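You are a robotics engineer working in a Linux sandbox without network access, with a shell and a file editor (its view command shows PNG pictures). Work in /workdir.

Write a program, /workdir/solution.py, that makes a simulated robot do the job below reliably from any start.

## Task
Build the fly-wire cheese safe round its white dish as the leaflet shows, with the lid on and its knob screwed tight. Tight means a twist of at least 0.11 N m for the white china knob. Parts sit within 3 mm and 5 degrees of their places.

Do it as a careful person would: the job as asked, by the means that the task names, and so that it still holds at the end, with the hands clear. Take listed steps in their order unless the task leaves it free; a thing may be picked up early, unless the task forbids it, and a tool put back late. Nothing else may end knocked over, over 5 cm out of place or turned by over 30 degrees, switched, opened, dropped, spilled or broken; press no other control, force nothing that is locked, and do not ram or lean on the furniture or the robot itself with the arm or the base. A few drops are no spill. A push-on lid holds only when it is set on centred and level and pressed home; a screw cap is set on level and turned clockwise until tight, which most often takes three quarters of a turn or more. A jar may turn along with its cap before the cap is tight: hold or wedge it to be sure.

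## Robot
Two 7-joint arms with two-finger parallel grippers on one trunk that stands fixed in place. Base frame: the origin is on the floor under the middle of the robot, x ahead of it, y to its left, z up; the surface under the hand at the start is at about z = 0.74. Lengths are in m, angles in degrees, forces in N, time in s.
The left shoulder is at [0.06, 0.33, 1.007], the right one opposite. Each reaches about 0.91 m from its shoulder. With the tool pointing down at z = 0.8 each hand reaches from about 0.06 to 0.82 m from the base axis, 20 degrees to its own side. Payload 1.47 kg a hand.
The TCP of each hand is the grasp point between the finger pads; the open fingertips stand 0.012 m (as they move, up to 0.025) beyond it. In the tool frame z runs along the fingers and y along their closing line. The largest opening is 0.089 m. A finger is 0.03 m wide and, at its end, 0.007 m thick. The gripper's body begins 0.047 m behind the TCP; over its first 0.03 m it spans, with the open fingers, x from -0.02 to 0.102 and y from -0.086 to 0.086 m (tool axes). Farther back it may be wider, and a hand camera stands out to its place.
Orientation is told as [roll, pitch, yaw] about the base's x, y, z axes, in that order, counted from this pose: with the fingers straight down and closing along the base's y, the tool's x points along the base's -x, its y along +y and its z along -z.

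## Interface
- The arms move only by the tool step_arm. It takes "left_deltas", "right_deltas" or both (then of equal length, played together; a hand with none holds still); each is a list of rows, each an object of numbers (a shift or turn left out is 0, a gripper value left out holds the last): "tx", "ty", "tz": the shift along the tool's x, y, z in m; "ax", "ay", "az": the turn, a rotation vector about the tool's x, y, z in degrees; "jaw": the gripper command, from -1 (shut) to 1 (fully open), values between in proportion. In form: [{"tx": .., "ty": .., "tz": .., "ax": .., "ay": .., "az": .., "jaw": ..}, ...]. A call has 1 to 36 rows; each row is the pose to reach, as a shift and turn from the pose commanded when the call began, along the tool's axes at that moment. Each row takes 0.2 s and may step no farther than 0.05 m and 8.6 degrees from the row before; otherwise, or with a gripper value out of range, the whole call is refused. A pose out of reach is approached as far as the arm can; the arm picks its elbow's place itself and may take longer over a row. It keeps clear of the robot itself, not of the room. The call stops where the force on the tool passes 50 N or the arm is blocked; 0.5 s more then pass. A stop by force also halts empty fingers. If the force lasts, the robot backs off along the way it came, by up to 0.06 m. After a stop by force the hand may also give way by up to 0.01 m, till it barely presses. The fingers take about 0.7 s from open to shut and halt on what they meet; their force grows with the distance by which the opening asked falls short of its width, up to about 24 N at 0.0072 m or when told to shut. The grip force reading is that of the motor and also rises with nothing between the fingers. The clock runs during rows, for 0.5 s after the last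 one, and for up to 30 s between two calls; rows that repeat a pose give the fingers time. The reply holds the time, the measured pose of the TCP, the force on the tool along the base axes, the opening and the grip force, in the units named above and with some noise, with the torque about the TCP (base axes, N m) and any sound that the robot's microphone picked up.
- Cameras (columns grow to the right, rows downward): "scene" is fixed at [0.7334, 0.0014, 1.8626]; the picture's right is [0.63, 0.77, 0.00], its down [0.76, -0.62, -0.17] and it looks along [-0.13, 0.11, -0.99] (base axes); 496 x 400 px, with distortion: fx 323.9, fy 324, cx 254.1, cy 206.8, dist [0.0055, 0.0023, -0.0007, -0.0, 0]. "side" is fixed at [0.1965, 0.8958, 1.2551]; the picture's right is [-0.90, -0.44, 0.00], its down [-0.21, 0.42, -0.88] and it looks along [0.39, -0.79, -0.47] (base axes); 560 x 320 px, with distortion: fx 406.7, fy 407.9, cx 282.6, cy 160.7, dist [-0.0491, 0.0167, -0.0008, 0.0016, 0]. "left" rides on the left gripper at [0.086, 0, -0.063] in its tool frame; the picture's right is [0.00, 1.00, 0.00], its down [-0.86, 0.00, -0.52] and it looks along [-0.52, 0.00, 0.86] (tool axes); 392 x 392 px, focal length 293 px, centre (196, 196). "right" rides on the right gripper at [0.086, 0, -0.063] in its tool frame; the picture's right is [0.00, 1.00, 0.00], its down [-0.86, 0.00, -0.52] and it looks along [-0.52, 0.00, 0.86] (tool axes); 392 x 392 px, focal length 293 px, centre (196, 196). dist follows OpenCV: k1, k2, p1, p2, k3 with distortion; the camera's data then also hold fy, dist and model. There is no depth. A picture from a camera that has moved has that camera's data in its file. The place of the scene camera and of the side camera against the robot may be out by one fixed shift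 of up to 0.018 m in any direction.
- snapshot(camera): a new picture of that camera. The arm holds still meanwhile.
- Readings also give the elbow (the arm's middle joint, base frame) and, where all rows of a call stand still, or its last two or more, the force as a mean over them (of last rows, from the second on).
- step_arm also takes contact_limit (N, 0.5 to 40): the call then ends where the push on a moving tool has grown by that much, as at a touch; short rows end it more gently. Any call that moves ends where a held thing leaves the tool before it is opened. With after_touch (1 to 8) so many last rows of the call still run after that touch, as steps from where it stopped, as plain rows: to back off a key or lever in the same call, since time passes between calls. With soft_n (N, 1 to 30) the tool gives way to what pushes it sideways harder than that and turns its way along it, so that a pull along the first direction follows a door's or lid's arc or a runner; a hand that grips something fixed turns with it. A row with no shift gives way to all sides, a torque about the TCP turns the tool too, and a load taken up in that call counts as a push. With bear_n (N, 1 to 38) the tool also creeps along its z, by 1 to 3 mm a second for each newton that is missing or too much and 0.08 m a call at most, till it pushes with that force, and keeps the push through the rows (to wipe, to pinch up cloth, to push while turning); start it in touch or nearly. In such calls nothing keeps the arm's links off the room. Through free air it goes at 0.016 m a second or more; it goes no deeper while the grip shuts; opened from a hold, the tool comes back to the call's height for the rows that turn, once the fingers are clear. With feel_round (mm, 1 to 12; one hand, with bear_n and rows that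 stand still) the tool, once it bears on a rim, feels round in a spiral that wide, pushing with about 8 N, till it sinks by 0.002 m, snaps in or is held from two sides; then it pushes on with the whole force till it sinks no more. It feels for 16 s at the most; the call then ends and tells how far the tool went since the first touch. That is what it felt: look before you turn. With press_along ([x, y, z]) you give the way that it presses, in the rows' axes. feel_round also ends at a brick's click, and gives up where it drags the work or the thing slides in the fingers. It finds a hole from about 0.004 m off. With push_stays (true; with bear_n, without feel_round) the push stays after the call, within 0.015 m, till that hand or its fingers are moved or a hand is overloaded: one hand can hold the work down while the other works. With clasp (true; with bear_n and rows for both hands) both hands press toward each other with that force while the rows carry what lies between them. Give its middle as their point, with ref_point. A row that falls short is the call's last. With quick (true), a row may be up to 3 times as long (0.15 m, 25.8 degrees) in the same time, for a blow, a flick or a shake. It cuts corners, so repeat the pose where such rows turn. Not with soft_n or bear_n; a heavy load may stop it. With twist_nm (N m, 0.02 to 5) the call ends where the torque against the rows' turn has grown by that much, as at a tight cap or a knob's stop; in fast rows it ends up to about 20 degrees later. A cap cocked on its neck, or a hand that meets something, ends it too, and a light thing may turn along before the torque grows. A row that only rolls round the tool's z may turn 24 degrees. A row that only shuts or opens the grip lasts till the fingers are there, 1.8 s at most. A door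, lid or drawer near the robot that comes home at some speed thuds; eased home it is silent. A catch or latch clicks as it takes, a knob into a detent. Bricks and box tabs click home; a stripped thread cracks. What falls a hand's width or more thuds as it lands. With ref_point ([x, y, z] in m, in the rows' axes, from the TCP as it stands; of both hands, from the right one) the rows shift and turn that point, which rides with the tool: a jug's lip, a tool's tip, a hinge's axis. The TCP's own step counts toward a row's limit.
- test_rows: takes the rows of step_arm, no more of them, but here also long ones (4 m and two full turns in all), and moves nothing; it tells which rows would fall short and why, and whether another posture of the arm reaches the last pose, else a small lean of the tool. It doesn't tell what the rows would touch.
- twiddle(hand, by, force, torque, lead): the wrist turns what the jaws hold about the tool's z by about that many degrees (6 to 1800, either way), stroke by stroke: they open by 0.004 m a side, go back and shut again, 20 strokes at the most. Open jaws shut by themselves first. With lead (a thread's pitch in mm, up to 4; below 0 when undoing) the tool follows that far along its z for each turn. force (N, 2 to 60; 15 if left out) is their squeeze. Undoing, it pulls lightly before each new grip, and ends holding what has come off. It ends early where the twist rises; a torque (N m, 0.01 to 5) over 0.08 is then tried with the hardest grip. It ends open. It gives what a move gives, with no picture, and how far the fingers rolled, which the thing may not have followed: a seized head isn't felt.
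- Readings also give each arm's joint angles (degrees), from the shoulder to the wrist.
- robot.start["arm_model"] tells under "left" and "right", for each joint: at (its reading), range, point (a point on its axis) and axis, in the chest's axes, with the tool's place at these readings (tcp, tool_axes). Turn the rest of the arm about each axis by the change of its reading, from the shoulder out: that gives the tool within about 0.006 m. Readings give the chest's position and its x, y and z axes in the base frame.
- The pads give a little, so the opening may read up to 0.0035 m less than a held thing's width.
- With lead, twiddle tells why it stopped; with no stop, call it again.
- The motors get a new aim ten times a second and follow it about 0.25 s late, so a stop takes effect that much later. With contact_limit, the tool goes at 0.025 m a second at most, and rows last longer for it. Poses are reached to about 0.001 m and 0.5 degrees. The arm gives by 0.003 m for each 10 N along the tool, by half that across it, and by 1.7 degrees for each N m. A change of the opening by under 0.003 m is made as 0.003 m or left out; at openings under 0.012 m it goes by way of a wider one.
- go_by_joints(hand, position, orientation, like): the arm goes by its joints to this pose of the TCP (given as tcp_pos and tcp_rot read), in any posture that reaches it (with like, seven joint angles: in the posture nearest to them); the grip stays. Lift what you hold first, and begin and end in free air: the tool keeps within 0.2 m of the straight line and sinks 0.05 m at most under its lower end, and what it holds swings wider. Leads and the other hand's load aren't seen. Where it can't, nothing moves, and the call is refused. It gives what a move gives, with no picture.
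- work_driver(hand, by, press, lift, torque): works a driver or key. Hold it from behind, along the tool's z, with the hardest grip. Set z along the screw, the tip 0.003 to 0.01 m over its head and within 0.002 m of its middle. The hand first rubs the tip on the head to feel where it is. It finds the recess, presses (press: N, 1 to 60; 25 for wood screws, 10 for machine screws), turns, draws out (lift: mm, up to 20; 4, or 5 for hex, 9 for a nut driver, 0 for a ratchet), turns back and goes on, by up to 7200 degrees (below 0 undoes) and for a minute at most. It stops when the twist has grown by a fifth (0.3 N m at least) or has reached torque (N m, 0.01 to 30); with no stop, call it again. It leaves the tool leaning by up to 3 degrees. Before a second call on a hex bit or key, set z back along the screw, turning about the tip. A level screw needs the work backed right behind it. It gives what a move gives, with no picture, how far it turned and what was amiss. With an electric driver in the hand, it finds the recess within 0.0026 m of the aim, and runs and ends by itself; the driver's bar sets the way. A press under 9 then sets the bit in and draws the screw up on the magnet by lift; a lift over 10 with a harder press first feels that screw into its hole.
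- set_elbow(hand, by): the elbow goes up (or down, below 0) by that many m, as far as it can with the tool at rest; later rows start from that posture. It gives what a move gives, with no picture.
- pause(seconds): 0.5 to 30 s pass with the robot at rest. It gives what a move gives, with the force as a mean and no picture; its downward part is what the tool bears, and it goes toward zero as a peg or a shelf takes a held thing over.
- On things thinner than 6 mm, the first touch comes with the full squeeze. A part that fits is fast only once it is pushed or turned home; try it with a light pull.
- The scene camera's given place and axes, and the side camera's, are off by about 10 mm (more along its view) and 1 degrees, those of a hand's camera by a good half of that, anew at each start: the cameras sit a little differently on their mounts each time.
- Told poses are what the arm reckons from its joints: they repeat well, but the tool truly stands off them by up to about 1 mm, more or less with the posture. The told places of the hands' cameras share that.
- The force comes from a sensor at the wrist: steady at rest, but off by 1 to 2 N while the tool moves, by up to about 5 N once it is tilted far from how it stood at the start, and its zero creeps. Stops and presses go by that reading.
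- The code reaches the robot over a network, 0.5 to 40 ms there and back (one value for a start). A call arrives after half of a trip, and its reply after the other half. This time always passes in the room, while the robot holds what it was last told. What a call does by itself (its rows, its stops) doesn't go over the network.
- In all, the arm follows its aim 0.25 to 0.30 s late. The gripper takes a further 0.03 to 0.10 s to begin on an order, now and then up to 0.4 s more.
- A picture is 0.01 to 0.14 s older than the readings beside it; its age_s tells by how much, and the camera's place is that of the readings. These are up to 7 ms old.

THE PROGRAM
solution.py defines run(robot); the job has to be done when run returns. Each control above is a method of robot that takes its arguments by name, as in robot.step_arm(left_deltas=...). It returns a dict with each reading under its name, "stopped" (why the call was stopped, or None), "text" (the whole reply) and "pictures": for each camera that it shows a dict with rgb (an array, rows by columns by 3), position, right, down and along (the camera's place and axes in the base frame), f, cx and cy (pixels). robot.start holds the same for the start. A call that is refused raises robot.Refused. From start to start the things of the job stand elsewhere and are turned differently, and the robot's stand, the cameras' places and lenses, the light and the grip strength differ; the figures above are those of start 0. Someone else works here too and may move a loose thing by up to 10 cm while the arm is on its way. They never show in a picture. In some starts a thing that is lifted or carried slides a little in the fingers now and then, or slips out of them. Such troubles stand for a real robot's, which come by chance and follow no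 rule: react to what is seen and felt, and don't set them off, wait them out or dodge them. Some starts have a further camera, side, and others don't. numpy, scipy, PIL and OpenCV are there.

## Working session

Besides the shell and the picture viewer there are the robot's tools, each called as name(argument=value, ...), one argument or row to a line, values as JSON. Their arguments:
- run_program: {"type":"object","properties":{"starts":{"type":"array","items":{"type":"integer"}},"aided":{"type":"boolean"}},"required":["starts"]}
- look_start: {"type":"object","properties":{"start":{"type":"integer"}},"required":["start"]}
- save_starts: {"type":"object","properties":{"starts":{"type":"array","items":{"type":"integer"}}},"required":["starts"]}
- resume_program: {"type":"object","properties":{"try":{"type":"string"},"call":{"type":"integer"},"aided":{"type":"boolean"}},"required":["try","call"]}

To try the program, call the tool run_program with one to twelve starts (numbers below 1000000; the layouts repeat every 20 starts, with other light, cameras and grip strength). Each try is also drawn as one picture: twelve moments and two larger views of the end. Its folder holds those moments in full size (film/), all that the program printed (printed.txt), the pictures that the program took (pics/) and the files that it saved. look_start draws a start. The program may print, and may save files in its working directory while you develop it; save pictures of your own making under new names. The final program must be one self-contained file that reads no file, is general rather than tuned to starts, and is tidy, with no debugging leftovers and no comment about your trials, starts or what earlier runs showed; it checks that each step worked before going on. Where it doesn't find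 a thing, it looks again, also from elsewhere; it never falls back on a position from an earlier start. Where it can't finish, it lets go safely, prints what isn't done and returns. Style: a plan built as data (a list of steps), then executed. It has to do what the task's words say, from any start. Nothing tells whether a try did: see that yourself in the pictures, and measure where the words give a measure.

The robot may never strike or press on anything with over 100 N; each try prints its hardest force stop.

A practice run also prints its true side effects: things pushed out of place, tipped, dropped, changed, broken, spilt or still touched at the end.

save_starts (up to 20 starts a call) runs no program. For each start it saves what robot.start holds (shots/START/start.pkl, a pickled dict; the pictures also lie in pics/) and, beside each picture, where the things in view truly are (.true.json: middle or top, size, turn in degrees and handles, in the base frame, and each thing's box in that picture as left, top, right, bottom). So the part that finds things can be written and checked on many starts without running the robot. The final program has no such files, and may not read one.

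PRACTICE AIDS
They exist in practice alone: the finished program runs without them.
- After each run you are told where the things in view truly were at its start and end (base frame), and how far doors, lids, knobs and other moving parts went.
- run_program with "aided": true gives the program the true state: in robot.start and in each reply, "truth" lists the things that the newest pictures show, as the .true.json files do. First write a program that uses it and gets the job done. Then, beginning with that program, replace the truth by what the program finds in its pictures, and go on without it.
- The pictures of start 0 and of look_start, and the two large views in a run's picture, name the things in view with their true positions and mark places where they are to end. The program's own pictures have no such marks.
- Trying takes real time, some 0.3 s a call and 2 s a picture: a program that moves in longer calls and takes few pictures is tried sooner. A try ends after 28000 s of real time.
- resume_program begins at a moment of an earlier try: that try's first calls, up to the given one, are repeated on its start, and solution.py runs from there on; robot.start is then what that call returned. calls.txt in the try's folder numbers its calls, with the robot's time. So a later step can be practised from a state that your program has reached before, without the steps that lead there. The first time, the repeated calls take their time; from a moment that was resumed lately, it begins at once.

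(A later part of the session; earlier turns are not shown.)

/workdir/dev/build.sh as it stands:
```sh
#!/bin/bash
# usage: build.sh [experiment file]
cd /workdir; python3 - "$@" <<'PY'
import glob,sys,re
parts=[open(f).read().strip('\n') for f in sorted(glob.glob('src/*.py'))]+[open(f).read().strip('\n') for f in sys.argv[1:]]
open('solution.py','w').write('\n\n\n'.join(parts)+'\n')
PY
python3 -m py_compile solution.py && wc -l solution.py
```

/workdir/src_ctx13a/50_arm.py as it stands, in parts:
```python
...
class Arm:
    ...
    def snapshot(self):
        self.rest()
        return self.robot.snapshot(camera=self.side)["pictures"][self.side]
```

run_program(
  starts=[129,130,131,133,134,135,136,137,138,139,140,141],
)

```text
start 129: the program ran to its end; ended at 678 s after 437 calls; force stops 0; side effects: none; picture: runs/061_start129/film.png
truly, at the start (base frame, m): oak safe base middle [0.673, -0.086, 0.751], turned -84.0 degrees; grooved corner post middle [0.472, 0.229, 0.811], turned -89.0 degrees; fly-wire panel middle [0.61, 0.147, 0.798], turned -96.0 degrees; grooved corner post middle [0.473, 0.175, 0.811], turned 1.0 degrees; fly-wire panel middle [0.655, 0.142, 0.798], turned -96.0 degrees; grooved corner post middle [0.474, 0.121, 0.811], turned -89.0 degrees; fly-wire panel middle [0.701, 0.137, 0.798], turned -96.0 degrees; grooved corner post middle [0.474, 0.067, 0.811], turned -179.0 degrees; fly-wire panel middle [0.747, 0.132, 0.798], turned -96.0 degrees; white cheese dish middle [0.73, 0.331, 0.754], turned -12.0 degrees; square top frame middle [0.54, -0.296, 0.747], turned -94.0 degrees; green safe lid middle [0.737, -0.313, 0.759], turned -95.0 degrees; white china knob middle [0.712, -0.44, 0.754], turned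 32.0 degrees; post rack middle [0.473, 0.148, 0.751], turned -89.0 degrees; panel rack middle [0.678, 0.139, 0.75], turned -96.0 degrees
truly, at the end (base frame, m): oak safe base middle [0.553, -0.065, 0.751], turned -84.0 degrees; grooved corner post middle [0.633, -0.128, 0.811], turned 96.0 degrees; fly-wire panel middle [0.561, -0.136, 0.814], turned -174.0 degrees; grooved corner post middle [0.489, -0.144, 0.811], turned 6.0 degrees; fly-wire panel middle [0.625, -0.057, 0.814], turned 96.0 degrees; grooved corner post middle [0.617, 0.015, 0.811], turned -174.0 degrees; fly-wire panel middle [0.481, -0.072, 0.814], turned -84.0 degrees; grooved corner post middle [0.474, -0.001, 0.811], turned -84.0 degrees; fly-wire panel middle [0.546, 0.007, 0.814], turned 6.0 degrees; white cheese dish middle [0.554, -0.064, 0.77], turned -65.0 degrees; square top frame middle [0.553, -0.065, 0.874], turned -84.0 degrees; green safe lid middle [0.553, -0.065, 0.892], turned -85.0 degrees; white china knob middle [0.553, -0.065, 0.916], turned 42.0 degrees; living room light switch middle [0.55, -0.637, 1.15], slid to -0.0 (shut 0.0, open 0.003)
truly, parts that move: living room light switch slides from 0 (shut) to 3 (open) mm: -0 at the start, -0 to -0 on the way, -0 at the end
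The cheese safe is built and its knob is tight.

start 130: the program ran to its end; ended at 727 s after 471 calls; force stops 0; side effects: none; picture: runs/061_start130/film.png
truly, at the start (base frame, m): oak safe base middle [0.552, -0.064, 0.751], turned 100.0 degrees; grooved corner post middle [0.528, 0.281, 0.811], turned -89.0 degrees; fly-wire panel middle [0.63, 0.166, 0.798], turned -89.0 degrees; grooved corner post middle [0.528, 0.227, 0.811], turned 1.0 degrees; fly-wire panel middle [0.676, 0.167, 0.798], turned -89.0 degrees; grooved corner post middle [0.529, 0.173, 0.811], turned -89.0 degrees; fly-wire panel middle [0.722, 0.167, 0.798], turned -89.0 degrees; grooved corner post middle [0.53, 0.119, 0.811], turned -179.0 degrees; fly-wire panel middle [0.768, 0.168, 0.798], turned -89.0 degrees; white cheese dish middle [0.661, 0.331, 0.754], turned -28.0 degrees; square top frame middle [0.484, -0.331, 0.747], turned 94.0 degrees; green safe lid middle [0.671, -0.267, 0.759], turned -89.0 degrees; white china knob middle [0.809, -0.346, 0.754], turned -139.0 degrees; post rack middle [0.529, 0.2, 0.751], turned -89.0 degrees; panel rack middle [0.699, 0.167, 0.75], turned -89.0 degrees
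truly, at the end (base frame, m): oak safe base middle [0.552, -0.063, 0.751], turned 100.0 degrees; grooved corner post middle [0.635, -0.122, 0.811], turned 100.0 degrees; fly-wire panel middle [0.564, -0.134, 0.814], turned 10.0 degrees; grooved corner post middle [0.493, -0.147, 0.811], turned 10.0 degrees; fly-wire panel middle [0.623, -0.051, 0.814], turned -80.0 degrees; grooved corner post middle [0.61, 0.02, 0.811], turned -170.0 degrees; fly-wire panel middle [0.481, -0.075, 0.814], turned -80.0 degrees; grooved corner post middle [0.468, -0.005, 0.811], turned -80.0 degrees; fly-wire panel middle [0.539, 0.008, 0.814], turned -170.0 degrees; white cheese dish middle [0.553, -0.063, 0.77], turned -18.0 degrees; square top frame middle [0.552, -0.063, 0.874], turned -80.0 degrees; green safe lid middle [0.552, -0.063, 0.892], turned -171.0 degrees; white china knob middle [0.552, -0.063, 0.916], turned 148.0 degrees; living room light switch middle [0.55, -0.587, 1.15], slid to -0.0 (shut 0.0, open 0.003)
truly, parts that move: living room light switch slides from 0 (shut) to 3 (open) mm: -0 at the start, -0 to -0 on the way, -0 at the end
set the knob on its stud: the knob is not where it was
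The cheese safe is built and its knob is tight.

start 131: the program ran to its end; ended at 796 s after 507 calls; force stops 0; side effects: none; picture: runs/061_start131/film.png
truly, at the start (base frame, m): oak safe base middle [0.63, -0.006, 0.751], turned -90.0 degrees; grooved corner post middle [0.533, 0.346, 0.811], turned -87.0 degrees; fly-wire panel middle [0.682, 0.222, 0.798], turned -107.0 degrees; grooved corner post middle [0.535, 0.292, 0.811], turned 3.0 degrees; fly-wire panel middle [0.726, 0.209, 0.798], turned -107.0 degrees; grooved corner post middle [0.538, 0.238, 0.811], turned -87.0 degrees; fly-wire panel middle [0.771, 0.195, 0.798], turned -107.0 degrees; grooved corner post middle [0.541, 0.184, 0.811], turned -177.0 degrees; fly-wire panel middle [0.815, 0.182, 0.798], turned -107.0 degrees; white cheese dish middle [0.756, 0.438, 0.754], turned 40.0 degrees; square top frame middle [0.539, -0.223, 0.747], turned -88.0 degrees; green safe lid middle [0.772, -0.236, 0.759], turned 15.0 degrees; white china knob middle [0.5, -0.078, 0.754], turned 117.0 degrees; post rack middle [0.537, 0.265, 0.751], turned -87.0 degrees; panel rack middle [0.749, 0.202, 0.75], turned -107.0 degrees
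truly, at the end (base frame, m): oak safe base middle [0.571, 0.013, 0.751], turned -90.0 degrees; grooved corner post middle [0.643, -0.059, 0.811], turned 90.0 degrees; fly-wire panel middle [0.644, 0.012, 0.814], turned -90.0 degrees; grooved corner post middle [0.643, 0.085, 0.811], turned -180.0 degrees; fly-wire panel middle [0.571, -0.06, 0.814], turned 0.0 degrees; grooved corner post middle [0.499, -0.06, 0.811], turned 0.0 degrees; fly-wire panel middle [0.572, 0.085, 0.814], turned 0.0 degrees; grooved corner post middle [0.499, 0.085, 0.811], turned -90.0 degrees; fly-wire panel middle [0.499, 0.012, 0.814], turned 90.0 degrees; white cheese dish middle [0.572, 0.013, 0.77], turned -19.0 degrees; square top frame middle [0.571, 0.013, 0.874], turned -90.0 degrees; green safe lid middle [0.571, 0.013, 0.892], turned -91.0 degrees; white china knob middle [0.571, 0.013, 0.916], turned 32.0 degrees; living room light switch middle [0.6, -0.537, 1.15], slid to -0.0 (shut 0.0, open 0.003)
truly, parts that move: living room light switch slides from 0 (shut) to 3 (open) mm: -0 at the start, -0 to -0 on the way, -0 at the end
put the lid on: the lid has slipped out of the fingers
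The cheese safe is built and its knob is tight.

start 133: the program ran to its end; ended at 697 s after 454 calls; force stops 0; side effects: none; picture: runs/061_start133/film.png
truly, at the start (base frame, m): oak safe base middle [0.686, -0.046, 0.751], turned -92.0 degrees; grooved corner post middle [0.525, 0.228, 0.811], turned -101.0 degrees; fly-wire panel middle [0.709, 0.173, 0.798], turned -70.0 degrees; grooved corner post middle [0.515, 0.175, 0.811], turned -11.0 degrees; fly-wire panel middle [0.752, 0.189, 0.798], turned -70.0 degrees; grooved corner post middle [0.504, 0.122, 0.811], turned -101.0 degrees; fly-wire panel middle [0.796, 0.205, 0.798], turned -70.0 degrees; grooved corner post middle [0.493, 0.069, 0.811], turned 169.0 degrees; fly-wire panel middle [0.839, 0.221, 0.798], turned -70.0 degrees; white cheese dish middle [0.62, 0.388, 0.754], turned 1.0 degrees; square top frame middle [0.535, -0.315, 0.747], turned 6.0 degrees; green safe lid middle [0.748, -0.27, 0.759], turned -7.0 degrees; white china knob middle [0.74, -0.487, 0.754], turned -64.0 degrees; post rack middle [0.509, 0.148, 0.751], turned -101.0 degrees
truly, at the end (base frame, m): oak safe base middle [0.568, -0.066, 0.751], turned -92.0 degrees; grooved corner post middle [0.638, -0.141, 0.811], turned 88.0 degrees; fly-wire panel middle [0.64, -0.069, 0.814], turned -92.0 degrees; grooved corner post middle [0.642, 0.003, 0.811], turned 179.0 degrees; fly-wire panel middle [0.566, -0.138, 0.814], turned -2.0 degrees; grooved corner post middle [0.494, -0.136, 0.811], turned -2.0 degrees; fly-wire panel middle [0.571, 0.006, 0.814], turned 178.0 degrees; grooved corner post middle [0.498, 0.008, 0.811], turned -92.0 degrees; fly-wire panel middle [0.496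, -0.064, 0.814], turned -92.0 degrees; white cheese dish middle [0.568, -0.068, 0.77], turned -61.0 degrees; square top frame middle [0.568, -0.066, 0.874], turned 88.0 degrees; green safe lid middle [0.568, -0.066, 0.892], turned 87.0 degrees; white china knob middle [0.568, -0.066, 0.916], turned 29.0 degrees
The cheese safe is built and its knob is tight.

start 134: the program ran to its end; ended at 679 s after 424 calls; force stops 0; side effects: none; picture: runs/061_start134/film.png
truly, at the start (base frame, m): oak safe base middle [0.591, 0.032, 0.751], turned -92.0 degrees; grooved corner post middle [0.516, 0.348, 0.811], turned -75.0 degrees; fly-wire panel middle [0.662, 0.273, 0.798], turned -79.0 degrees; grooved corner post middle [0.53, 0.296, 0.811], turned 15.0 degrees; fly-wire panel middle [0.707, 0.281, 0.798], turned -79.0 degrees; grooved corner post middle [0.544, 0.243, 0.811], turned -75.0 degrees; fly-wire panel middle [0.752, 0.29, 0.798], turned -79.0 degrees; grooved corner post middle [0.557, 0.191, 0.811], turned -165.0 degrees; fly-wire panel middle [0.797, 0.299, 0.798], turned -79.0 degrees; white cheese dish middle [0.583, 0.485, 0.754], turned 179.0 degrees; square top frame middle [0.52, -0.162, 0.747], turned -90.0 degrees; green safe lid middle [0.57, -0.346, 0.759], turned 86.0 degrees; white china knob middle [0.648, -0.151, 0.754], turned 104.0 degrees; post rack middle [0.537, 0.269, 0.751], turned -75.0 degrees; panel rack middle [0.73, 0.286, 0.75], turned -79.0 degrees; living room light switch middle [0.55, -0.487, 1.15], slid to -0.0 (shut 0.0, open 0.003)
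truly, at the end (base frame, m): oak safe base middle [0.592, 0.032, 0.751], turned -92.0 degrees; grooved corner post middle [0.661, -0.043, 0.811], turned 88.0 degrees; fly-wire panel middle [0.664, 0.029, 0.814], turned -92.0 degrees; grooved corner post middle [0.666, 0.101, 0.811], turned 178.0 degrees; fly-wire panel middle [0.589, -0.04, 0.814], turned 178.0 degrees; grooved corner post middle [0.517, -0.038, 0.811], turned -2.0 degrees; fly-wire panel middle [0.594, 0.104, 0.814], turned -2.0 degrees; grooved corner post middle [0.522, 0.106, 0.811], turned -92.0 degrees; fly-wire panel middle [0.52, 0.035, 0.814], turned -92.0 degrees; white cheese dish middle [0.591, 0.031, 0.77], turned 88.0 degrees; square top frame middle [0.592, 0.032, 0.874], turned -2.0 degrees; green safe lid middle [0.592, 0.032, 0.892], turned 177.0 degrees; white china knob middle [0.592, 0.032, 0.916], turned -167.0 degrees; living room light switch middle [0.55, -0.487, 1.15], slid to -0.0 (shut 0.0, open 0.003)
truly, parts that move: living room light switch slides from 0 (shut) to 3 (open) mm: -0 at the start, -0 to -0 on the way, -0 at the end
The cheese safe is built and its knob is tight.

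start 135: the program ran to its end; ended at 682 s after 450 calls; force stops 0; side effects: none; picture: runs/061_start135/film.png
truly, at the start (base frame, m): oak safe base middle [0.727, 0.052, 0.751], turned 104.0 degrees; grooved corner post middle [0.568, 0.338, 0.811], turned -92.0 degrees; fly-wire panel middle [0.679, 0.267, 0.798], turned -82.0 degrees; grooved corner post middle [0.566, 0.284, 0.811], turned -2.0 degrees; fly-wire panel middle [0.725, 0.273, 0.798], turned -82.0 degrees; grooved corner post middle [0.564, 0.23, 0.811], turned -92.0 degrees; fly-wire panel middle [0.77, 0.279, 0.798], turned -82.0 degrees; grooved corner post middle [0.563, 0.176, 0.811], turned 178.0 degrees; fly-wire panel middle [0.816, 0.285, 0.798], turned -82.0 degrees; white cheese dish middle [0.761, 0.461, 0.754], turned 58.0 degrees; square top frame middle [0.547, -0.204, 0.747], turned -3.0 degrees; green safe lid middle [0.738, -0.21, 0.759], turned -6.0 degrees; white china knob middle [0.603, -0.384, 0.754], turned -172.0 degrees; post rack middle [0.565, 0.257, 0.751], turned -92.0 degrees; panel rack middle [0.748, 0.276, 0.75], turned -82.0 degrees
truly, at the end (base frame, m): oak safe base middle [0.608, 0.033, 0.751], turned 104.0 degrees; grooved corner post middle [0.695, -0.021, 0.811], turned 104.0 degrees; fly-wire panel middle [0.678, 0.049, 0.814], turned -77.0 degrees; grooved corner post middle [0.662, 0.119, 0.811], turned -166.0 degrees; fly-wire panel middle [0.624, -0.037, 0.814], turned 13.0 degrees; grooved corner post middle [0.555, -0.054, 0.811], turned 14.0 degrees; fly-wire panel middle [0.591, 0.103, 0.814], turned -167.0 degrees; grooved corner post middle [0.522, 0.086, 0.811], turned -77.0 degrees; fly-wire panel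 middle [0.538, 0.016, 0.814], turned 103.0 degrees; white cheese dish middle [0.609, 0.033, 0.77], turned -19.0 degrees; square top frame middle [0.608, 0.033, 0.874], turned 13.0 degrees; green safe lid middle [0.608, 0.033, 0.892], turned 102.0 degrees; white china knob middle [0.608, 0.033, 0.916], turned -10.0 degrees; living room light switch middle [0.6, -0.487, 1.15], slid to -0.0 (shut 0.0, open 0.003)
truly, parts that move: living room light switch slides from 0 (shut) to 3 (open) mm: -0 at the start, -0 to -0 on the way, -0 at the end
The cheese safe is built and its knob is tight.

start 136: the program ran to its end; ended at 671 s after 432 calls; force stops 0; side effects: none; picture: runs/061_start136/film.png
truly, at the start (base frame, m): oak safe base middle [0.601, -0.054, 0.751], turned 177.0 degrees; grooved corner post middle [0.535, 0.241, 0.811], turned -87.0 degrees; fly-wire panel middle [0.634, 0.147, 0.798], turned -91.0 degrees; grooved corner post middle [0.538, 0.187, 0.811], turned 3.0 degrees; fly-wire panel middle [0.68, 0.147, 0.798], turned -91.0 degrees; grooved corner post middle [0.54, 0.133, 0.811], turned -87.0 degrees; fly-wire panel middle [0.726, 0.146, 0.798], turned -91.0 degrees; grooved corner post middle [0.543, 0.079, 0.811], turned -177.0 degrees; fly-wire panel middle [0.772, 0.146, 0.798], turned -91.0 degrees; white cheese dish middle [0.633, 0.382, 0.754], turned 26.0 degrees; square top frame middle [0.558, -0.294, 0.747], turned -85.0 degrees; green safe lid middle [0.784, -0.314, 0.759], turned -165.0 degrees; white china knob middle [0.55, -0.437, 0.754], turned 159.0 degrees; post rack middle [0.539, 0.16, 0.751], turned -87.0 degrees; panel rack middle [0.703, 0.147, 0.75], turned -91.0 degrees
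truly, at the end (base frame, m): oak safe base middle [0.601, -0.054, 0.751], turned 177.0 degrees; grooved corner post middle [0.67, -0.129, 0.811], turned 87.0 degrees; fly-wire panel middle [0.673, -0.058, 0.814], turned -93.0 degrees; grooved corner post middle [0.676, 0.015, 0.811], turned 177.0 degrees; fly-wire panel middle [0.597, -0.126, 0.814], turned -3.0 degrees; grooved corner post middle [0.526, -0.122, 0.811], turned -3.0 degrees; fly-wire panel middle [0.605, 0.018, 0.814], turned 177.0 degrees; grooved corner post middle [0.532, 0.021, 0.811], turned -93.0 degrees; fly-wire panel middle [0.529, -0.05, 0.814], turned -93.0 degrees; white cheese dish middle [0.601, -0.054, 0.77], turned -37.0 degrees; square top frame middle [0.601, -0.054, 0.874], turned 177.0 degrees; green safe lid middle [0.601, -0.054, 0.892], turned 86.0 degrees; white china knob middle [0.601, -0.054, 0.916], turned 71.0 degrees; living room light switch middle [0.6, -0.587, 1.15], slid to -0.0 (shut 0.0, open 0.003)
truly, parts that move: living room light switch slides from 0 (shut) to 3 (open) mm: -0 at the start, -0 to -0 on the way, -0 at the end
The cheese safe is built and its knob is tight.

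start 137: the program ran to its end; ended at 665 s after 424 calls; force stops 0; side effects: none; picture: runs/061_start137/film.png
truly, at the start (base frame, m): oak safe base middle [0.736, -0.085, 0.751], turned 95.0 degrees; grooved corner post middle [0.454, 0.235, 0.811], turned -64.0 degrees; fly-wire panel middle [0.599, 0.135, 0.798], turned -91.0 degrees; grooved corner post middle [0.477, 0.187, 0.811], turned 26.0 degrees; fly-wire panel middle [0.645, 0.135, 0.798], turned -91.0 degrees; grooved corner post middle [0.5, 0.138, 0.811], turned -64.0 degrees; fly-wire panel middle [0.691, 0.134, 0.798], turned -91.0 degrees; grooved corner post middle [0.524, 0.089, 0.811], turned -154.0 degrees; fly-wire panel middle [0.737, 0.133, 0.798], turned -91.0 degrees; white cheese dish middle [0.707, 0.308, 0.754], turned -102.0 degrees; square top frame middle [0.548, -0.3, 0.747], turned -176.0 degrees; green safe lid middle [0.804, -0.393, 0.759], turned -99.0 degrees; white china knob middle [0.589, -0.491, 0.754], turned 78.0 degrees; post rack middle [0.489, 0.162, 0.751], turned -64.0 degrees; panel rack middle [0.668, 0.134, 0.75], turned -91.0 degrees; living room light switch middle [0.55, -0.637, 1.15], slid to -0.0 (shut 0.0, open 0.003)
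truly, at the end (base frame, m): oak safe base middle [0.557, -0.085, 0.751], turned 95.0 degrees; grooved corner post middle [0.635, -0.15, 0.811], turned 94.0 degrees; fly-wire panel middle [0.563, -0.156, 0.814], turned 5.0 degrees; grooved corner post middle [0.492, -0.163, 0.811], turned 5.0 degrees; fly-wire panel middle [0.629, -0.079, 0.814], turned -85.0 degrees; grooved corner post middle [0.623, -0.006, 0.811], turned -175.0 degrees; fly-wire panel middle [0.551, -0.013, 0.814], turned -175.0 degrees; grooved corner post middle [0.479, -0.019, 0.811], turned -85.0 degrees; fly-wire panel middle [0.485, -0.091, 0.814], turned -85.0 degrees; white cheese dish middle [0.558, -0.084, 0.77], turned -126.0 degrees; square top frame middle [0.557, -0.085, 0.874], turned -175.0 degrees; green safe lid middle [0.557, -0.085, 0.892], turned -86.0 degrees; white china knob middle [0.557, -0.085, 0.916], turned 88.0 degrees; living room light switch middle [0.55, -0.637, 1.15], slid to -0.0 (shut 0.0, open 0.003)
truly, parts that move: living room light switch slides from 0 (shut) to 3 (open) mm: -0 at the start, -0 to -0 on the way, -0 at the end
The cheese safe is built and its knob is tight.

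start 138: the program ran to its end; ended at 721 s after 470 calls; force stops 0; side effects: none; picture: runs/061_start138/film.png
truly, at the start (base frame, m): oak safe base middle [0.656, -0.011, 0.751], turned -89.0 degrees; grooved corner post middle [0.501, 0.281, 0.811], turned -80.0 degrees; fly-wire panel middle [0.639, 0.227, 0.798], turned -86.0 degrees; grooved corner post middle [0.511, 0.228, 0.811], turned 10.0 degrees; fly-wire panel middle [0.685, 0.23, 0.798], turned -86.0 degrees; grooved corner post middle [0.52, 0.175, 0.811], turned -80.0 degrees; fly-wire panel middle [0.731, 0.234, 0.798], turned -86.0 degrees; grooved corner post middle [0.53, 0.121, 0.811], turned -170.0 degrees; fly-wire panel middle [0.777, 0.237, 0.798], turned -86.0 degrees; white cheese dish middle [0.698, 0.411, 0.754], turned 134.0 degrees; square top frame middle [0.589, -0.268, 0.747], turned -101.0 degrees; green safe lid middle [0.786, -0.197, 0.759], turned -90.0 degrees; white china knob middle [0.57, -0.471, 0.754], turned -28.0 degrees; post rack middle [0.515, 0.201, 0.751], turned -80.0 degrees; panel rack middle [0.708, 0.232, 0.75], turned -86.0 degrees
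truly, at the end (base frame, m): oak safe base middle [0.576, -0.033, 0.751], turned -89.0 degrees; grooved corner post middle [0.649, -0.104, 0.811], turned 91.0 degrees; fly-wire panel middle [0.648, -0.033, 0.814], turned -90.0 degrees; grooved corner post middle [0.648, 0.04, 0.811], turned -179.0 degrees; fly-wire panel middle [0.577, -0.105, 0.814], turned 0.0 degrees; grooved corner post middle [0.505, -0.105, 0.811], turned 1.0 degrees; fly-wire panel middle [0.576, 0.039, 0.814], turned -180.0 degrees; grooved corner post middle [0.504, 0.039, 0.811], turned -90.0 degrees; fly-wire panel middle [0.504, -0.033, 0.814], turned -90.0 degrees; white cheese dish middle [0.578, -0.033, 0.77], turned 106.0 degrees; square top frame middle [0.576, -0.033, 0.874], turned 90.0 degrees; green safe lid middle [0.576, -0.033, 0.892], turned 179.0 degrees; white china knob middle [0.576, -0.033, 0.916], turned -118.0 degrees; living room light switch middle [0.6, -0.537, 1.15], slid to -0.0 (shut 0.0, open 0.003)
truly, parts that move: living room light switch slides from 0 (shut) to 3 (open) mm: -0 at the start, -0 to -0 on the way, -0 at the end
The cheese safe is built and its knob is tight.

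start 139: the program ran to its end; ended at 708 s after 457 calls; force stops 0; side effects: none; picture: runs/061_start139/film.png
truly, at the start (base frame, m): oak safe base middle [0.471, 0.056, 0.751], turned 89.0 degrees; grooved corner post middle [0.398, 0.362, 0.811], turned -78.0 degrees; fly-wire panel middle [0.621, 0.284, 0.798], turned -99.0 degrees; grooved corner post middle [0.409, 0.31, 0.811], turned 12.0 degrees; fly-wire panel middle [0.666, 0.276, 0.798], turned -99.0 degrees; grooved corner post middle [0.421, 0.257, 0.811], turned -78.0 degrees; fly-wire panel middle [0.712, 0.269, 0.798], turned -99.0 degrees; grooved corner post middle [0.432, 0.204, 0.811], turned -168.0 degrees; fly-wire panel middle [0.757, 0.262, 0.798], turned -99.0 degrees; white cheese dish middle [0.706, 0.475, 0.754], turned 20.0 degrees; square top frame middle [0.567, -0.199, 0.747], turned 89.0 degrees; green safe lid middle [0.686, 0.061, 0.759], turned 155.0 degrees; white china knob middle [0.748, -0.102, 0.754], turned -155.0 degrees; post rack middle [0.415, 0.283, 0.751], turned -78.0 degrees; panel rack middle [0.689, 0.273, 0.75], turned -99.0 degrees
truly, at the end (base frame, m): oak safe base middle [0.471, 0.056, 0.751], turned 89.0 degrees; grooved corner post middle [0.541, -0.018, 0.811], turned 89.0 degrees; fly-wire panel middle [0.543, 0.054, 0.814], turned -92.0 degrees; grooved corner post middle [0.545, 0.126, 0.811], turned 179.0 degrees; fly-wire panel middle [0.469, -0.016, 0.814], turned 178.0 degrees; grooved corner post middle [0.397, -0.015, 0.811], turned -1.0 degrees; fly-wire panel middle [0.473, 0.128, 0.814], turned -2.0 degrees; grooved corner post middle [0.401, 0.129, 0.811], turned -91.0 degrees; fly-wire panel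 middle [0.399, 0.058, 0.814], turned 88.0 degrees; white cheese dish middle [0.471, 0.055, 0.77], turned -161.0 degrees; square top frame middle [0.471, 0.056, 0.874], turned -2.0 degrees; green safe lid middle [0.471, 0.056, 0.892], turned 87.0 degrees; white china knob middle [0.471, 0.056, 0.916], turned 143.0 degrees; living room light switch middle [0.5, -0.487, 1.15], slid to -0.0 (shut 0.0, open 0.003)
truly, parts that move: living room light switch slides from 0 (shut) to 3 (open) mm: -0 at the start, -0 to -0 on the way, -0 at the end
The cheese safe is built and its knob is tight.

start 140: the program ran to its end; ended at 658 s after 416 calls; force stops 0; side effects: none; picture: runs/061_start140/film.png
truly, at the start (base frame, m): oak safe base middle [0.566, 0.011, 0.751], turned 146.0 degrees; grooved corner post middle [0.468, 0.384, 0.811], turned -73.0 degrees; fly-wire panel middle [0.651, 0.235, 0.798], turned -68.0 degrees; grooved corner post middle [0.484, 0.333, 0.811], turned 17.0 degrees; fly-wire panel middle [0.694, 0.252, 0.798], turned -68.0 degrees; grooved corner post middle [0.499, 0.281, 0.811], turned -73.0 degrees; fly-wire panel middle [0.737, 0.269, 0.798], turned -68.0 degrees; grooved corner post middle [0.515, 0.229, 0.811], turned -163.0 degrees; fly-wire panel middle [0.779, 0.286, 0.798], turned -68.0 degrees; white cheese dish middle [0.663, 0.478, 0.754], turned 108.0 degrees; square top frame middle [0.519, -0.289, 0.747], turned -92.0 degrees; green safe lid middle [0.82, -0.231, 0.759], turned -172.0 degrees; white china knob middle [0.723, -0.352, 0.754], turned -78.0 degrees; post rack middle [0.491, 0.307, 0.751], turned -73.0 degrees; panel rack middle [0.715, 0.261, 0.75], turned -68.0 degrees
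truly, at the end (base frame, m): oak safe base middle [0.566, 0.011, 0.751], turned 146.0 degrees; grooved corner post middle [0.666, 0.03, 0.811], turned 146.0 degrees; fly-wire panel middle [0.626, -0.03, 0.814], turned 55.0 degrees; grooved corner post middle [0.585, -0.089, 0.811], turned 56.0 degrees; fly-wire panel middle [0.607, 0.071, 0.814], turned 145.0 degrees; grooved corner post middle [0.547, 0.111, 0.811], turned -124.0 degrees; fly-wire panel middle [0.525, -0.048, 0.814], turned 145.0 degrees; grooved corner post middle [0.466, -0.008, 0.811], turned -34.0 degrees; fly-wire panel middle [0.507, 0.052, 0.814], turned -125.0 degrees; white cheese dish middle [0.567, 0.01, 0.77], turned 70.0 degrees; square top frame middle [0.566, 0.011, 0.874], turned -125.0 degrees; green safe lid middle [0.566, 0.011, 0.892], turned 144.0 degrees; white china knob middle [0.566, 0.011, 0.916], turned -111.0 degrees; living room light switch middle [0.55, -0.487, 1.15], slid to -0.0 (shut 0.0, open 0.003)
truly, parts that move: living room light switch slides from 0 (shut) to 3 (open) mm: -0 at the start, -0 to -0 on the way, -0 at the end
The cheese safe is built and its knob is tight.

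start 141: the program ran to its end; ended at 692 s after 450 calls; force stops 0; side effects: none; picture: runs/061_start141/film.png
truly, at the start (base frame, m): oak safe base middle [0.662, -0.022, 0.751], turned -89.0 degrees; grooved corner post middle [0.463, 0.309, 0.811], turned -77.0 degrees; fly-wire panel middle [0.592, 0.176, 0.798], turned -83.0 degrees; grooved corner post middle [0.476, 0.256, 0.811], turned 13.0 degrees; fly-wire panel middle [0.638, 0.182, 0.798], turned -83.0 degrees; grooved corner post middle [0.488, 0.203, 0.811], turned -77.0 degrees; fly-wire panel middle [0.683, 0.187, 0.798], turned -83.0 degrees; grooved corner post middle [0.5, 0.151, 0.811], turned -167.0 degrees; fly-wire panel middle [0.729, 0.193, 0.798], turned -83.0 degrees; white cheese dish middle [0.66, 0.388, 0.754], turned 171.0 degrees; square top frame middle [0.502, -0.28, 0.747], turned -5.0 degrees; green safe lid middle [0.762, -0.354, 0.759], turned 156.0 degrees; white china knob middle [0.726, -0.194, 0.754], turned 59.0 degrees; post rack middle [0.482, 0.23, 0.751], turned -77.0 degrees; panel rack middle [0.661, 0.184, 0.75], turned -83.0 degrees
truly, at the end (base frame, m): oak safe base middle [0.584, -0.04, 0.751], turned -89.0 degrees; grooved corner post middle [0.657, -0.112, 0.811], turned 91.0 degrees; fly-wire panel middle [0.656, -0.039, 0.814], turned -90.0 degrees; grooved corner post middle [0.656, 0.032, 0.811], turned -179.0 degrees; fly-wire panel middle [0.585, -0.112, 0.814], turned 0.0 degrees; grooved corner post middle [0.513, -0.113, 0.811], turned 0.0 degrees; fly-wire panel middle [0.584, 0.032, 0.814], turned -180.0 degrees; grooved corner post middle [0.512, 0.031, 0.811], turned -89.0 degrees; fly-wire panel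 middle [0.512, -0.04, 0.814], turned -90.0 degrees; white cheese dish middle [0.585, -0.04, 0.77], turned 111.0 degrees; square top frame middle [0.585, -0.04, 0.874], turned 180.0 degrees; green safe lid middle [0.585, -0.04, 0.892], turned 179.0 degrees; white china knob middle [0.585, -0.04, 0.916], turned 64.0 degrees; living room light switch middle [0.55, -0.537, 1.15], slid to -0.0 (shut 0.0, open 0.003)
truly, parts that move: living room light switch slides from 0 (shut) to 3 (open) mm: -0 at the start, -0 to -0 on the way, -0 at the end
put the dish into the recess: the dish was not gripped
The cheese safe is built and its knob is tight.
```

View /workdir/runs/061_start131/film.png

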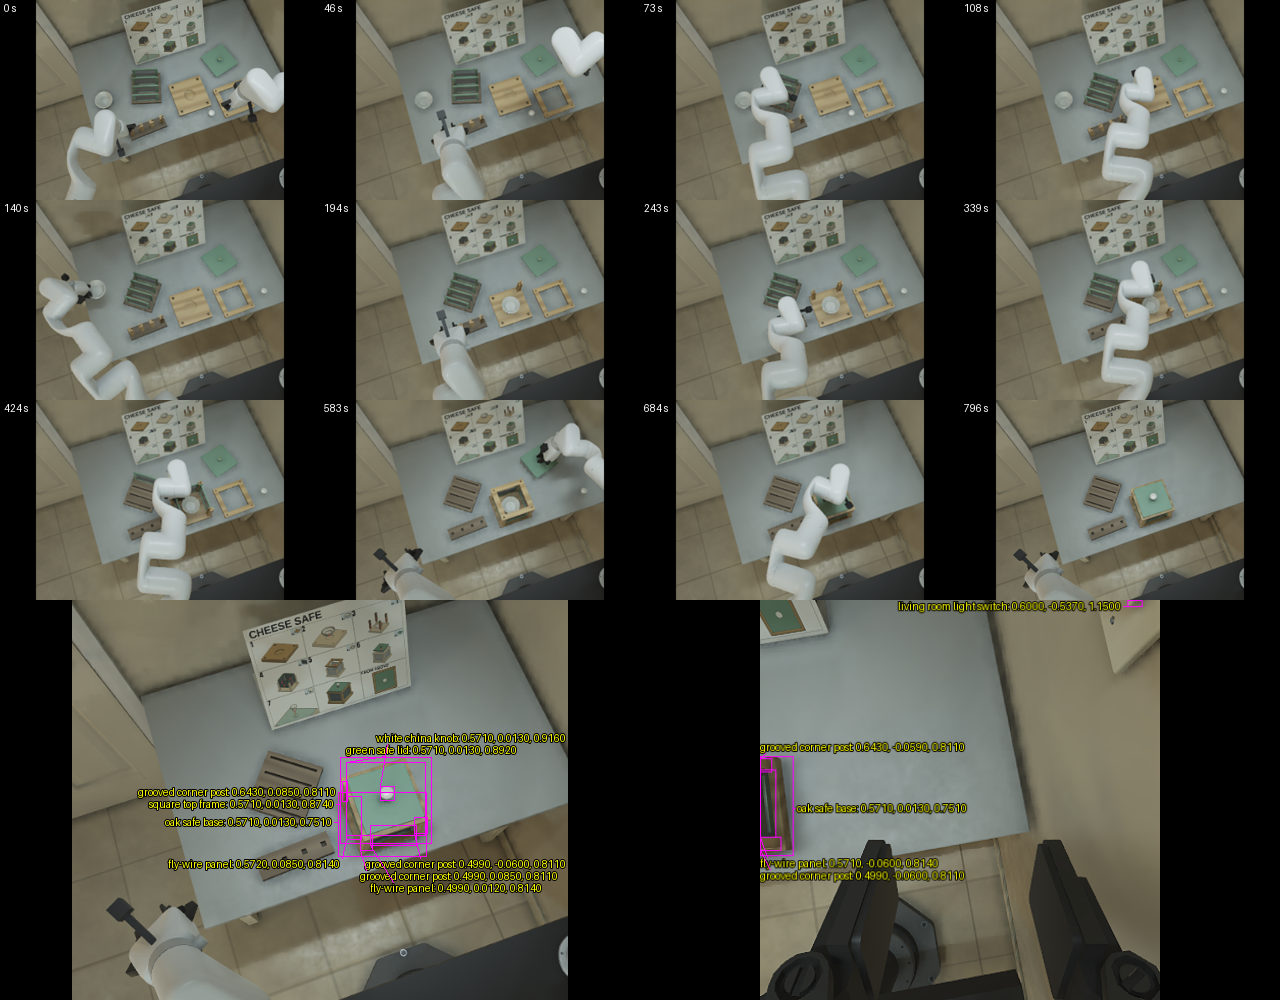

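```bash
cd /workdir; ls runs/061_start141 runs/061_start141/film; head -40 runs/061_start141/calls.txt | cut -c1-160
```

```text
runs/061_start141:
calls.txt
film
film.png
pics
printed.txt
solution.py

runs/061_start141/film:
00_0s.png
01_32s.png
02_76s.png
03_103s.png
04_132s.png
05_166s.png
06_234s.png
07_293s.png
08_363s.png
09_451s.png
10_618s.png
11_692s.png
1 1.0 s step_arm
2 4.6 s go_by_joints
3 8.2 s go_by_joints
4 9.2 s pause
5 9.2 s snapshot
6 11.7 s go_by_joints
7 12.7 s pause
8 12.7 s snapshot
9 17.1 s go_by_joints
10 18.1 s pause
11 18.1 s snapshot
12 19.0 s step_arm
13 21.9 s go_by_joints
14 23.0 s go_by_joints
15 24.0 s pause
16 24.1 s snapshot
17 26.7 s go_by_joints
18 27.7 s pause
19 27.7 s snapshot
20 32.0 s go_by_joints
21 33.0 s pause
22 33.0 s snapshot
23 47.6 s step_arm
24 50.5 s go_by_joints
25 52.9 s go_by_joints
26 53.9 s pause
27 53.9 s snapshot
28 54.8 s step_arm
29 57.6 s step_arm
30 59.2 s step_arm
31 60.2 s step_arm
32 64.0 s step_arm
33 64.9 s step_arm
34 66.1 s step_arm
35 67.9 s step_arm
36 68.9 s pause
37 68.9 s snapshot
38 70.4 s step_arm
39 72.8 s go_by_joints
40 74.3 s go_by_joints
```

```bash
cd /workdir; sed -n 40,85p runs/061_start141/calls.txt | cut -c1-160 | paste - - -; ls runs/061_start141/pics | head -40 | paste - - - - - -
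```

```text
40 74.3 s go_by_joints	41 75.3 s pause	42 75.4 s snapshot
43 76.3 s step_arm	44 79.1 s step_arm	45 80.4 s step_arm
46 82.0 s step_arm	47 83.1 s step_arm	48 84.7 s step_arm
49 87.0 s go_by_joints	50 88.0 s pause	51 88.0 s snapshot
52 90.5 s go_by_joints	53 91.5 s pause	54 91.5 s snapshot
55 95.8 s go_by_joints	56 96.9 s pause	57 96.9 s snapshot
58 97.8 s step_arm	59 100.7 s go_by_joints	60 102.5 s go_by_joints
61 103.6 s pause	62 103.6 s snapshot	63 106.8 s go_by_joints
64 107.8 s pause	65 107.8 s snapshot	66 112.2 s go_by_joints
67 113.2 s pause	68 113.2 s snapshot	69 118.8 s step_arm
70 121.6 s go_by_joints	71 124.1 s go_by_joints	72 125.1 s pause
73 125.2 s snapshot	74 126.0 s step_arm	75 128.5 s step_arm
76 129.7 s step_arm	77 131.4 s step_arm	78 132.4 s pause
79 132.4 s snapshot	80 135.8 s go_by_joints	81 137.3 s go_by_joints
82 138.3 s go_by_joints	83 139.4 s pause	84 139.4 s snapshot
85 140.3 s step_arm		
000_left.json	000_left.png	000_right.json	000_right.png	000_scene.json	000_scene.png
000_side.json	000_side.png	006_left.json	006_left.png	009_left.json	009_left.png
013_left.json	013_left.png	019_right.json	019_right.png	022_right.json	022_right.png
026_right.json	026_right.png	033_left.json	033_left.png	045_left.json	045_left.png
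051_left.json	051_left.png	063_left.json	063_left.png	066_left.json	066_left.png
070_left.json	070_left.png	076_right.json	076_right.png	079_right.json	079_right.png
083_right.json	083_right.png	090_left.json	090_left.png		
```

```bash
cd /workdir; python3 - <<'E'
import cv2,numpy as np
d='runs/061_start141/pics/'
ims=[cv2.resize(cv2.imread(d+n),None,fx=1.3,fy=1.3) for n in ('051_left.png','090_left.png')]
cv2.imwrite('pics/a.png',np.hstack(ims))
E
cat runs/061_start141/pics/051_left.json; echo; cat runs/061_start141/pics/090_left.json
```

```text
{"position": [0.7712, 0.4418, 0.8913], "right": [-0.323, -0.8823, 0.3422], "down": [-0.7434, 0.4604, 0.4851], "along": [-0.5857, -0.0977, -0.8047], "f": 293.3, "cx": 196.0, "cy": 196.0, "age_s": 0.035}
{"position": [0.7828, 0.4481, 0.8918], "right": [0.3211, -0.8837, 0.3405], "down": [-0.8658, -0.1282, 0.4837], "along": [-0.3838, -0.4501, -0.8063], "f": 293.3, "cx": 196.0, "cy": 196.0, "age_s": 0.051}
```

View /workdir/pics/a.png

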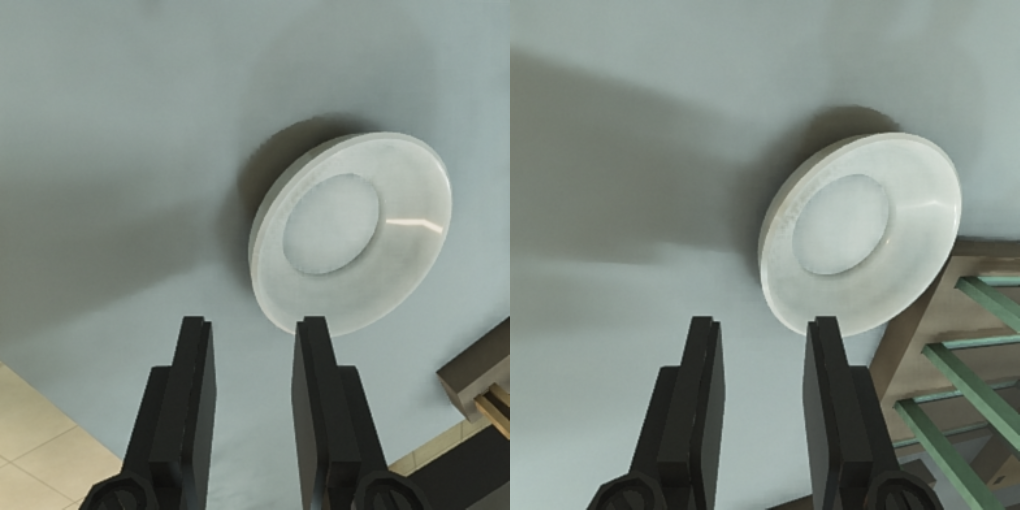

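```bash
cd /workdir; cp solution.py /tmp/solution_061.py; cat > solution.py <<'E'
def run(robot):
    print(robot.start['text'])
    r = robot.snapshot(camera='left')
    r = robot.pause(seconds=1); print(r['left_opening'], r['left_finger_force'], r['left_contact_force'])
E
```

```text
(no output)
```

resume_program(
  try="061_start141",
  call=45,
)

```text
start 141: the program ran to its end; ended at 82 s after 2 calls; force stops 0; side effects: none; picture: runs/062_start141/film.png
truly, at the start (base frame, m): oak safe base middle [0.662, -0.022, 0.751], turned -89.0 degrees; grooved corner post middle [0.463, 0.309, 0.811], turned -77.0 degrees; fly-wire panel middle [0.592, 0.176, 0.798], turned -83.0 degrees; grooved corner post middle [0.476, 0.256, 0.811], turned 13.0 degrees; fly-wire panel middle [0.638, 0.182, 0.798], turned -83.0 degrees; grooved corner post middle [0.488, 0.203, 0.811], turned -77.0 degrees; fly-wire panel middle [0.683, 0.187, 0.798], turned -83.0 degrees; grooved corner post middle [0.5, 0.151, 0.811], turned -167.0 degrees; fly-wire panel middle [0.729, 0.193, 0.798], turned -83.0 degrees; white cheese dish middle [0.66, 0.388, 0.754], turned 171.0 degrees; square top frame middle [0.502, -0.28, 0.747], turned -5.0 degrees; green safe lid middle [0.762, -0.354, 0.759], turned 156.0 degrees; white china knob middle [0.726, -0.194, 0.754], turned 59.0 degrees; post rack middle [0.482, 0.23, 0.751], turned -77.0 degrees; panel rack middle [0.661, 0.184, 0.75], turned -83.0 degrees
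truly, at the end (base frame, m): oak safe base middle [0.584, -0.04, 0.751], turned -89.0 degrees; grooved corner post middle [0.463, 0.309, 0.811], turned -77.0 degrees; fly-wire panel middle [0.592, 0.176, 0.798], turned -83.0 degrees; grooved corner post middle [0.476, 0.256, 0.811], turned 13.0 degrees; fly-wire panel middle [0.638, 0.182, 0.798], turned -83.0 degrees; grooved corner post middle [0.488, 0.203, 0.811], turned -77.0 degrees; fly-wire panel middle [0.683, 0.187, 0.798], turned -83.0 degrees; grooved corner post middle [0.5, 0.151, 0.811], turned -167.0 degrees; fly-wire panel middle [0.729, 0.193, 0.798], turned -83.0 degrees; white cheese dish middle [0.733, 0.335, 0.754], turned 168.0 degrees; square top frame middle [0.502, -0.28, 0.747], turned -5.0 degrees; green safe lid middle [0.762, -0.354, 0.759], turned 156.0 degrees; white china knob middle [0.726, -0.194, 0.754], turned 59.0 degrees; living room light switch middle [0.55, -0.537, 1.15], slid to -0.0 (shut 0.0, open 0.003); panel rack middle [0.661, 0.184, 0.75], turned -83.0 degrees; post rack middle [0.482, 0.23, 0.751], turned -77.0 degrees
truly, parts that move: living room light switch slides from 0 (shut) to 3 (open) mm: -0 at the start, -0 to -0 on the way, -0 at the end
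time: 80.4
left_tcp_pos: [0.6771, 0.4342, 0.7807]
left_tcp_rot: [20.0, 0.1, 159.9]
left_contact_force: [0.0, -0.4, 0.5]
left_mean force: [0.09, -0.3, 0.43]
left_wrist_torque: [0.07, -0.02, -0.01]
left_opening: 0.0
left_finger_force: 22.5
left_joint angles: [-14.9, 52.8, -0.5, 68.6, 17.6, 71.3, -42.9]
left_elbow: [0.316, 0.399, 1.142]
right_tcp_pos: [0.4368, -0.3962, 1.227]
right_tcp_rot: [-0.2, 37.1, 170.0]
right_contact_force: [-1.4, 0.4, -0.6]
right_mean force: [-1.26, 0.28, -0.6]
right_wrist_torque: [-0.05, -0.21, -0.01]
right_opening: 0.0887
right_finger_force: 0.1
right_joint angles: [-9.8, -42.1, -0.2, 125.2, 0.1, 59.8, -0.1]
right_elbow: [-0.0951, -0.3031, 1.2599]
left joints allow a turn about the tool's z of: [160.0, -230.0]
chest position: [0.0, -0.0001, 1.007]
chest axes: [[1.0, 0.0, 0.0], [0.0, 1.0, 0.0], [0.0, 0.0, 1.0]]
0.0 22.8 [0.0, -0.3, 0.5]
```

```bash
cd /workdir; dev/build.sh; cmp solution.py /tmp/solution_061.py && echo same
```

```text
1857 solution.py
same
```

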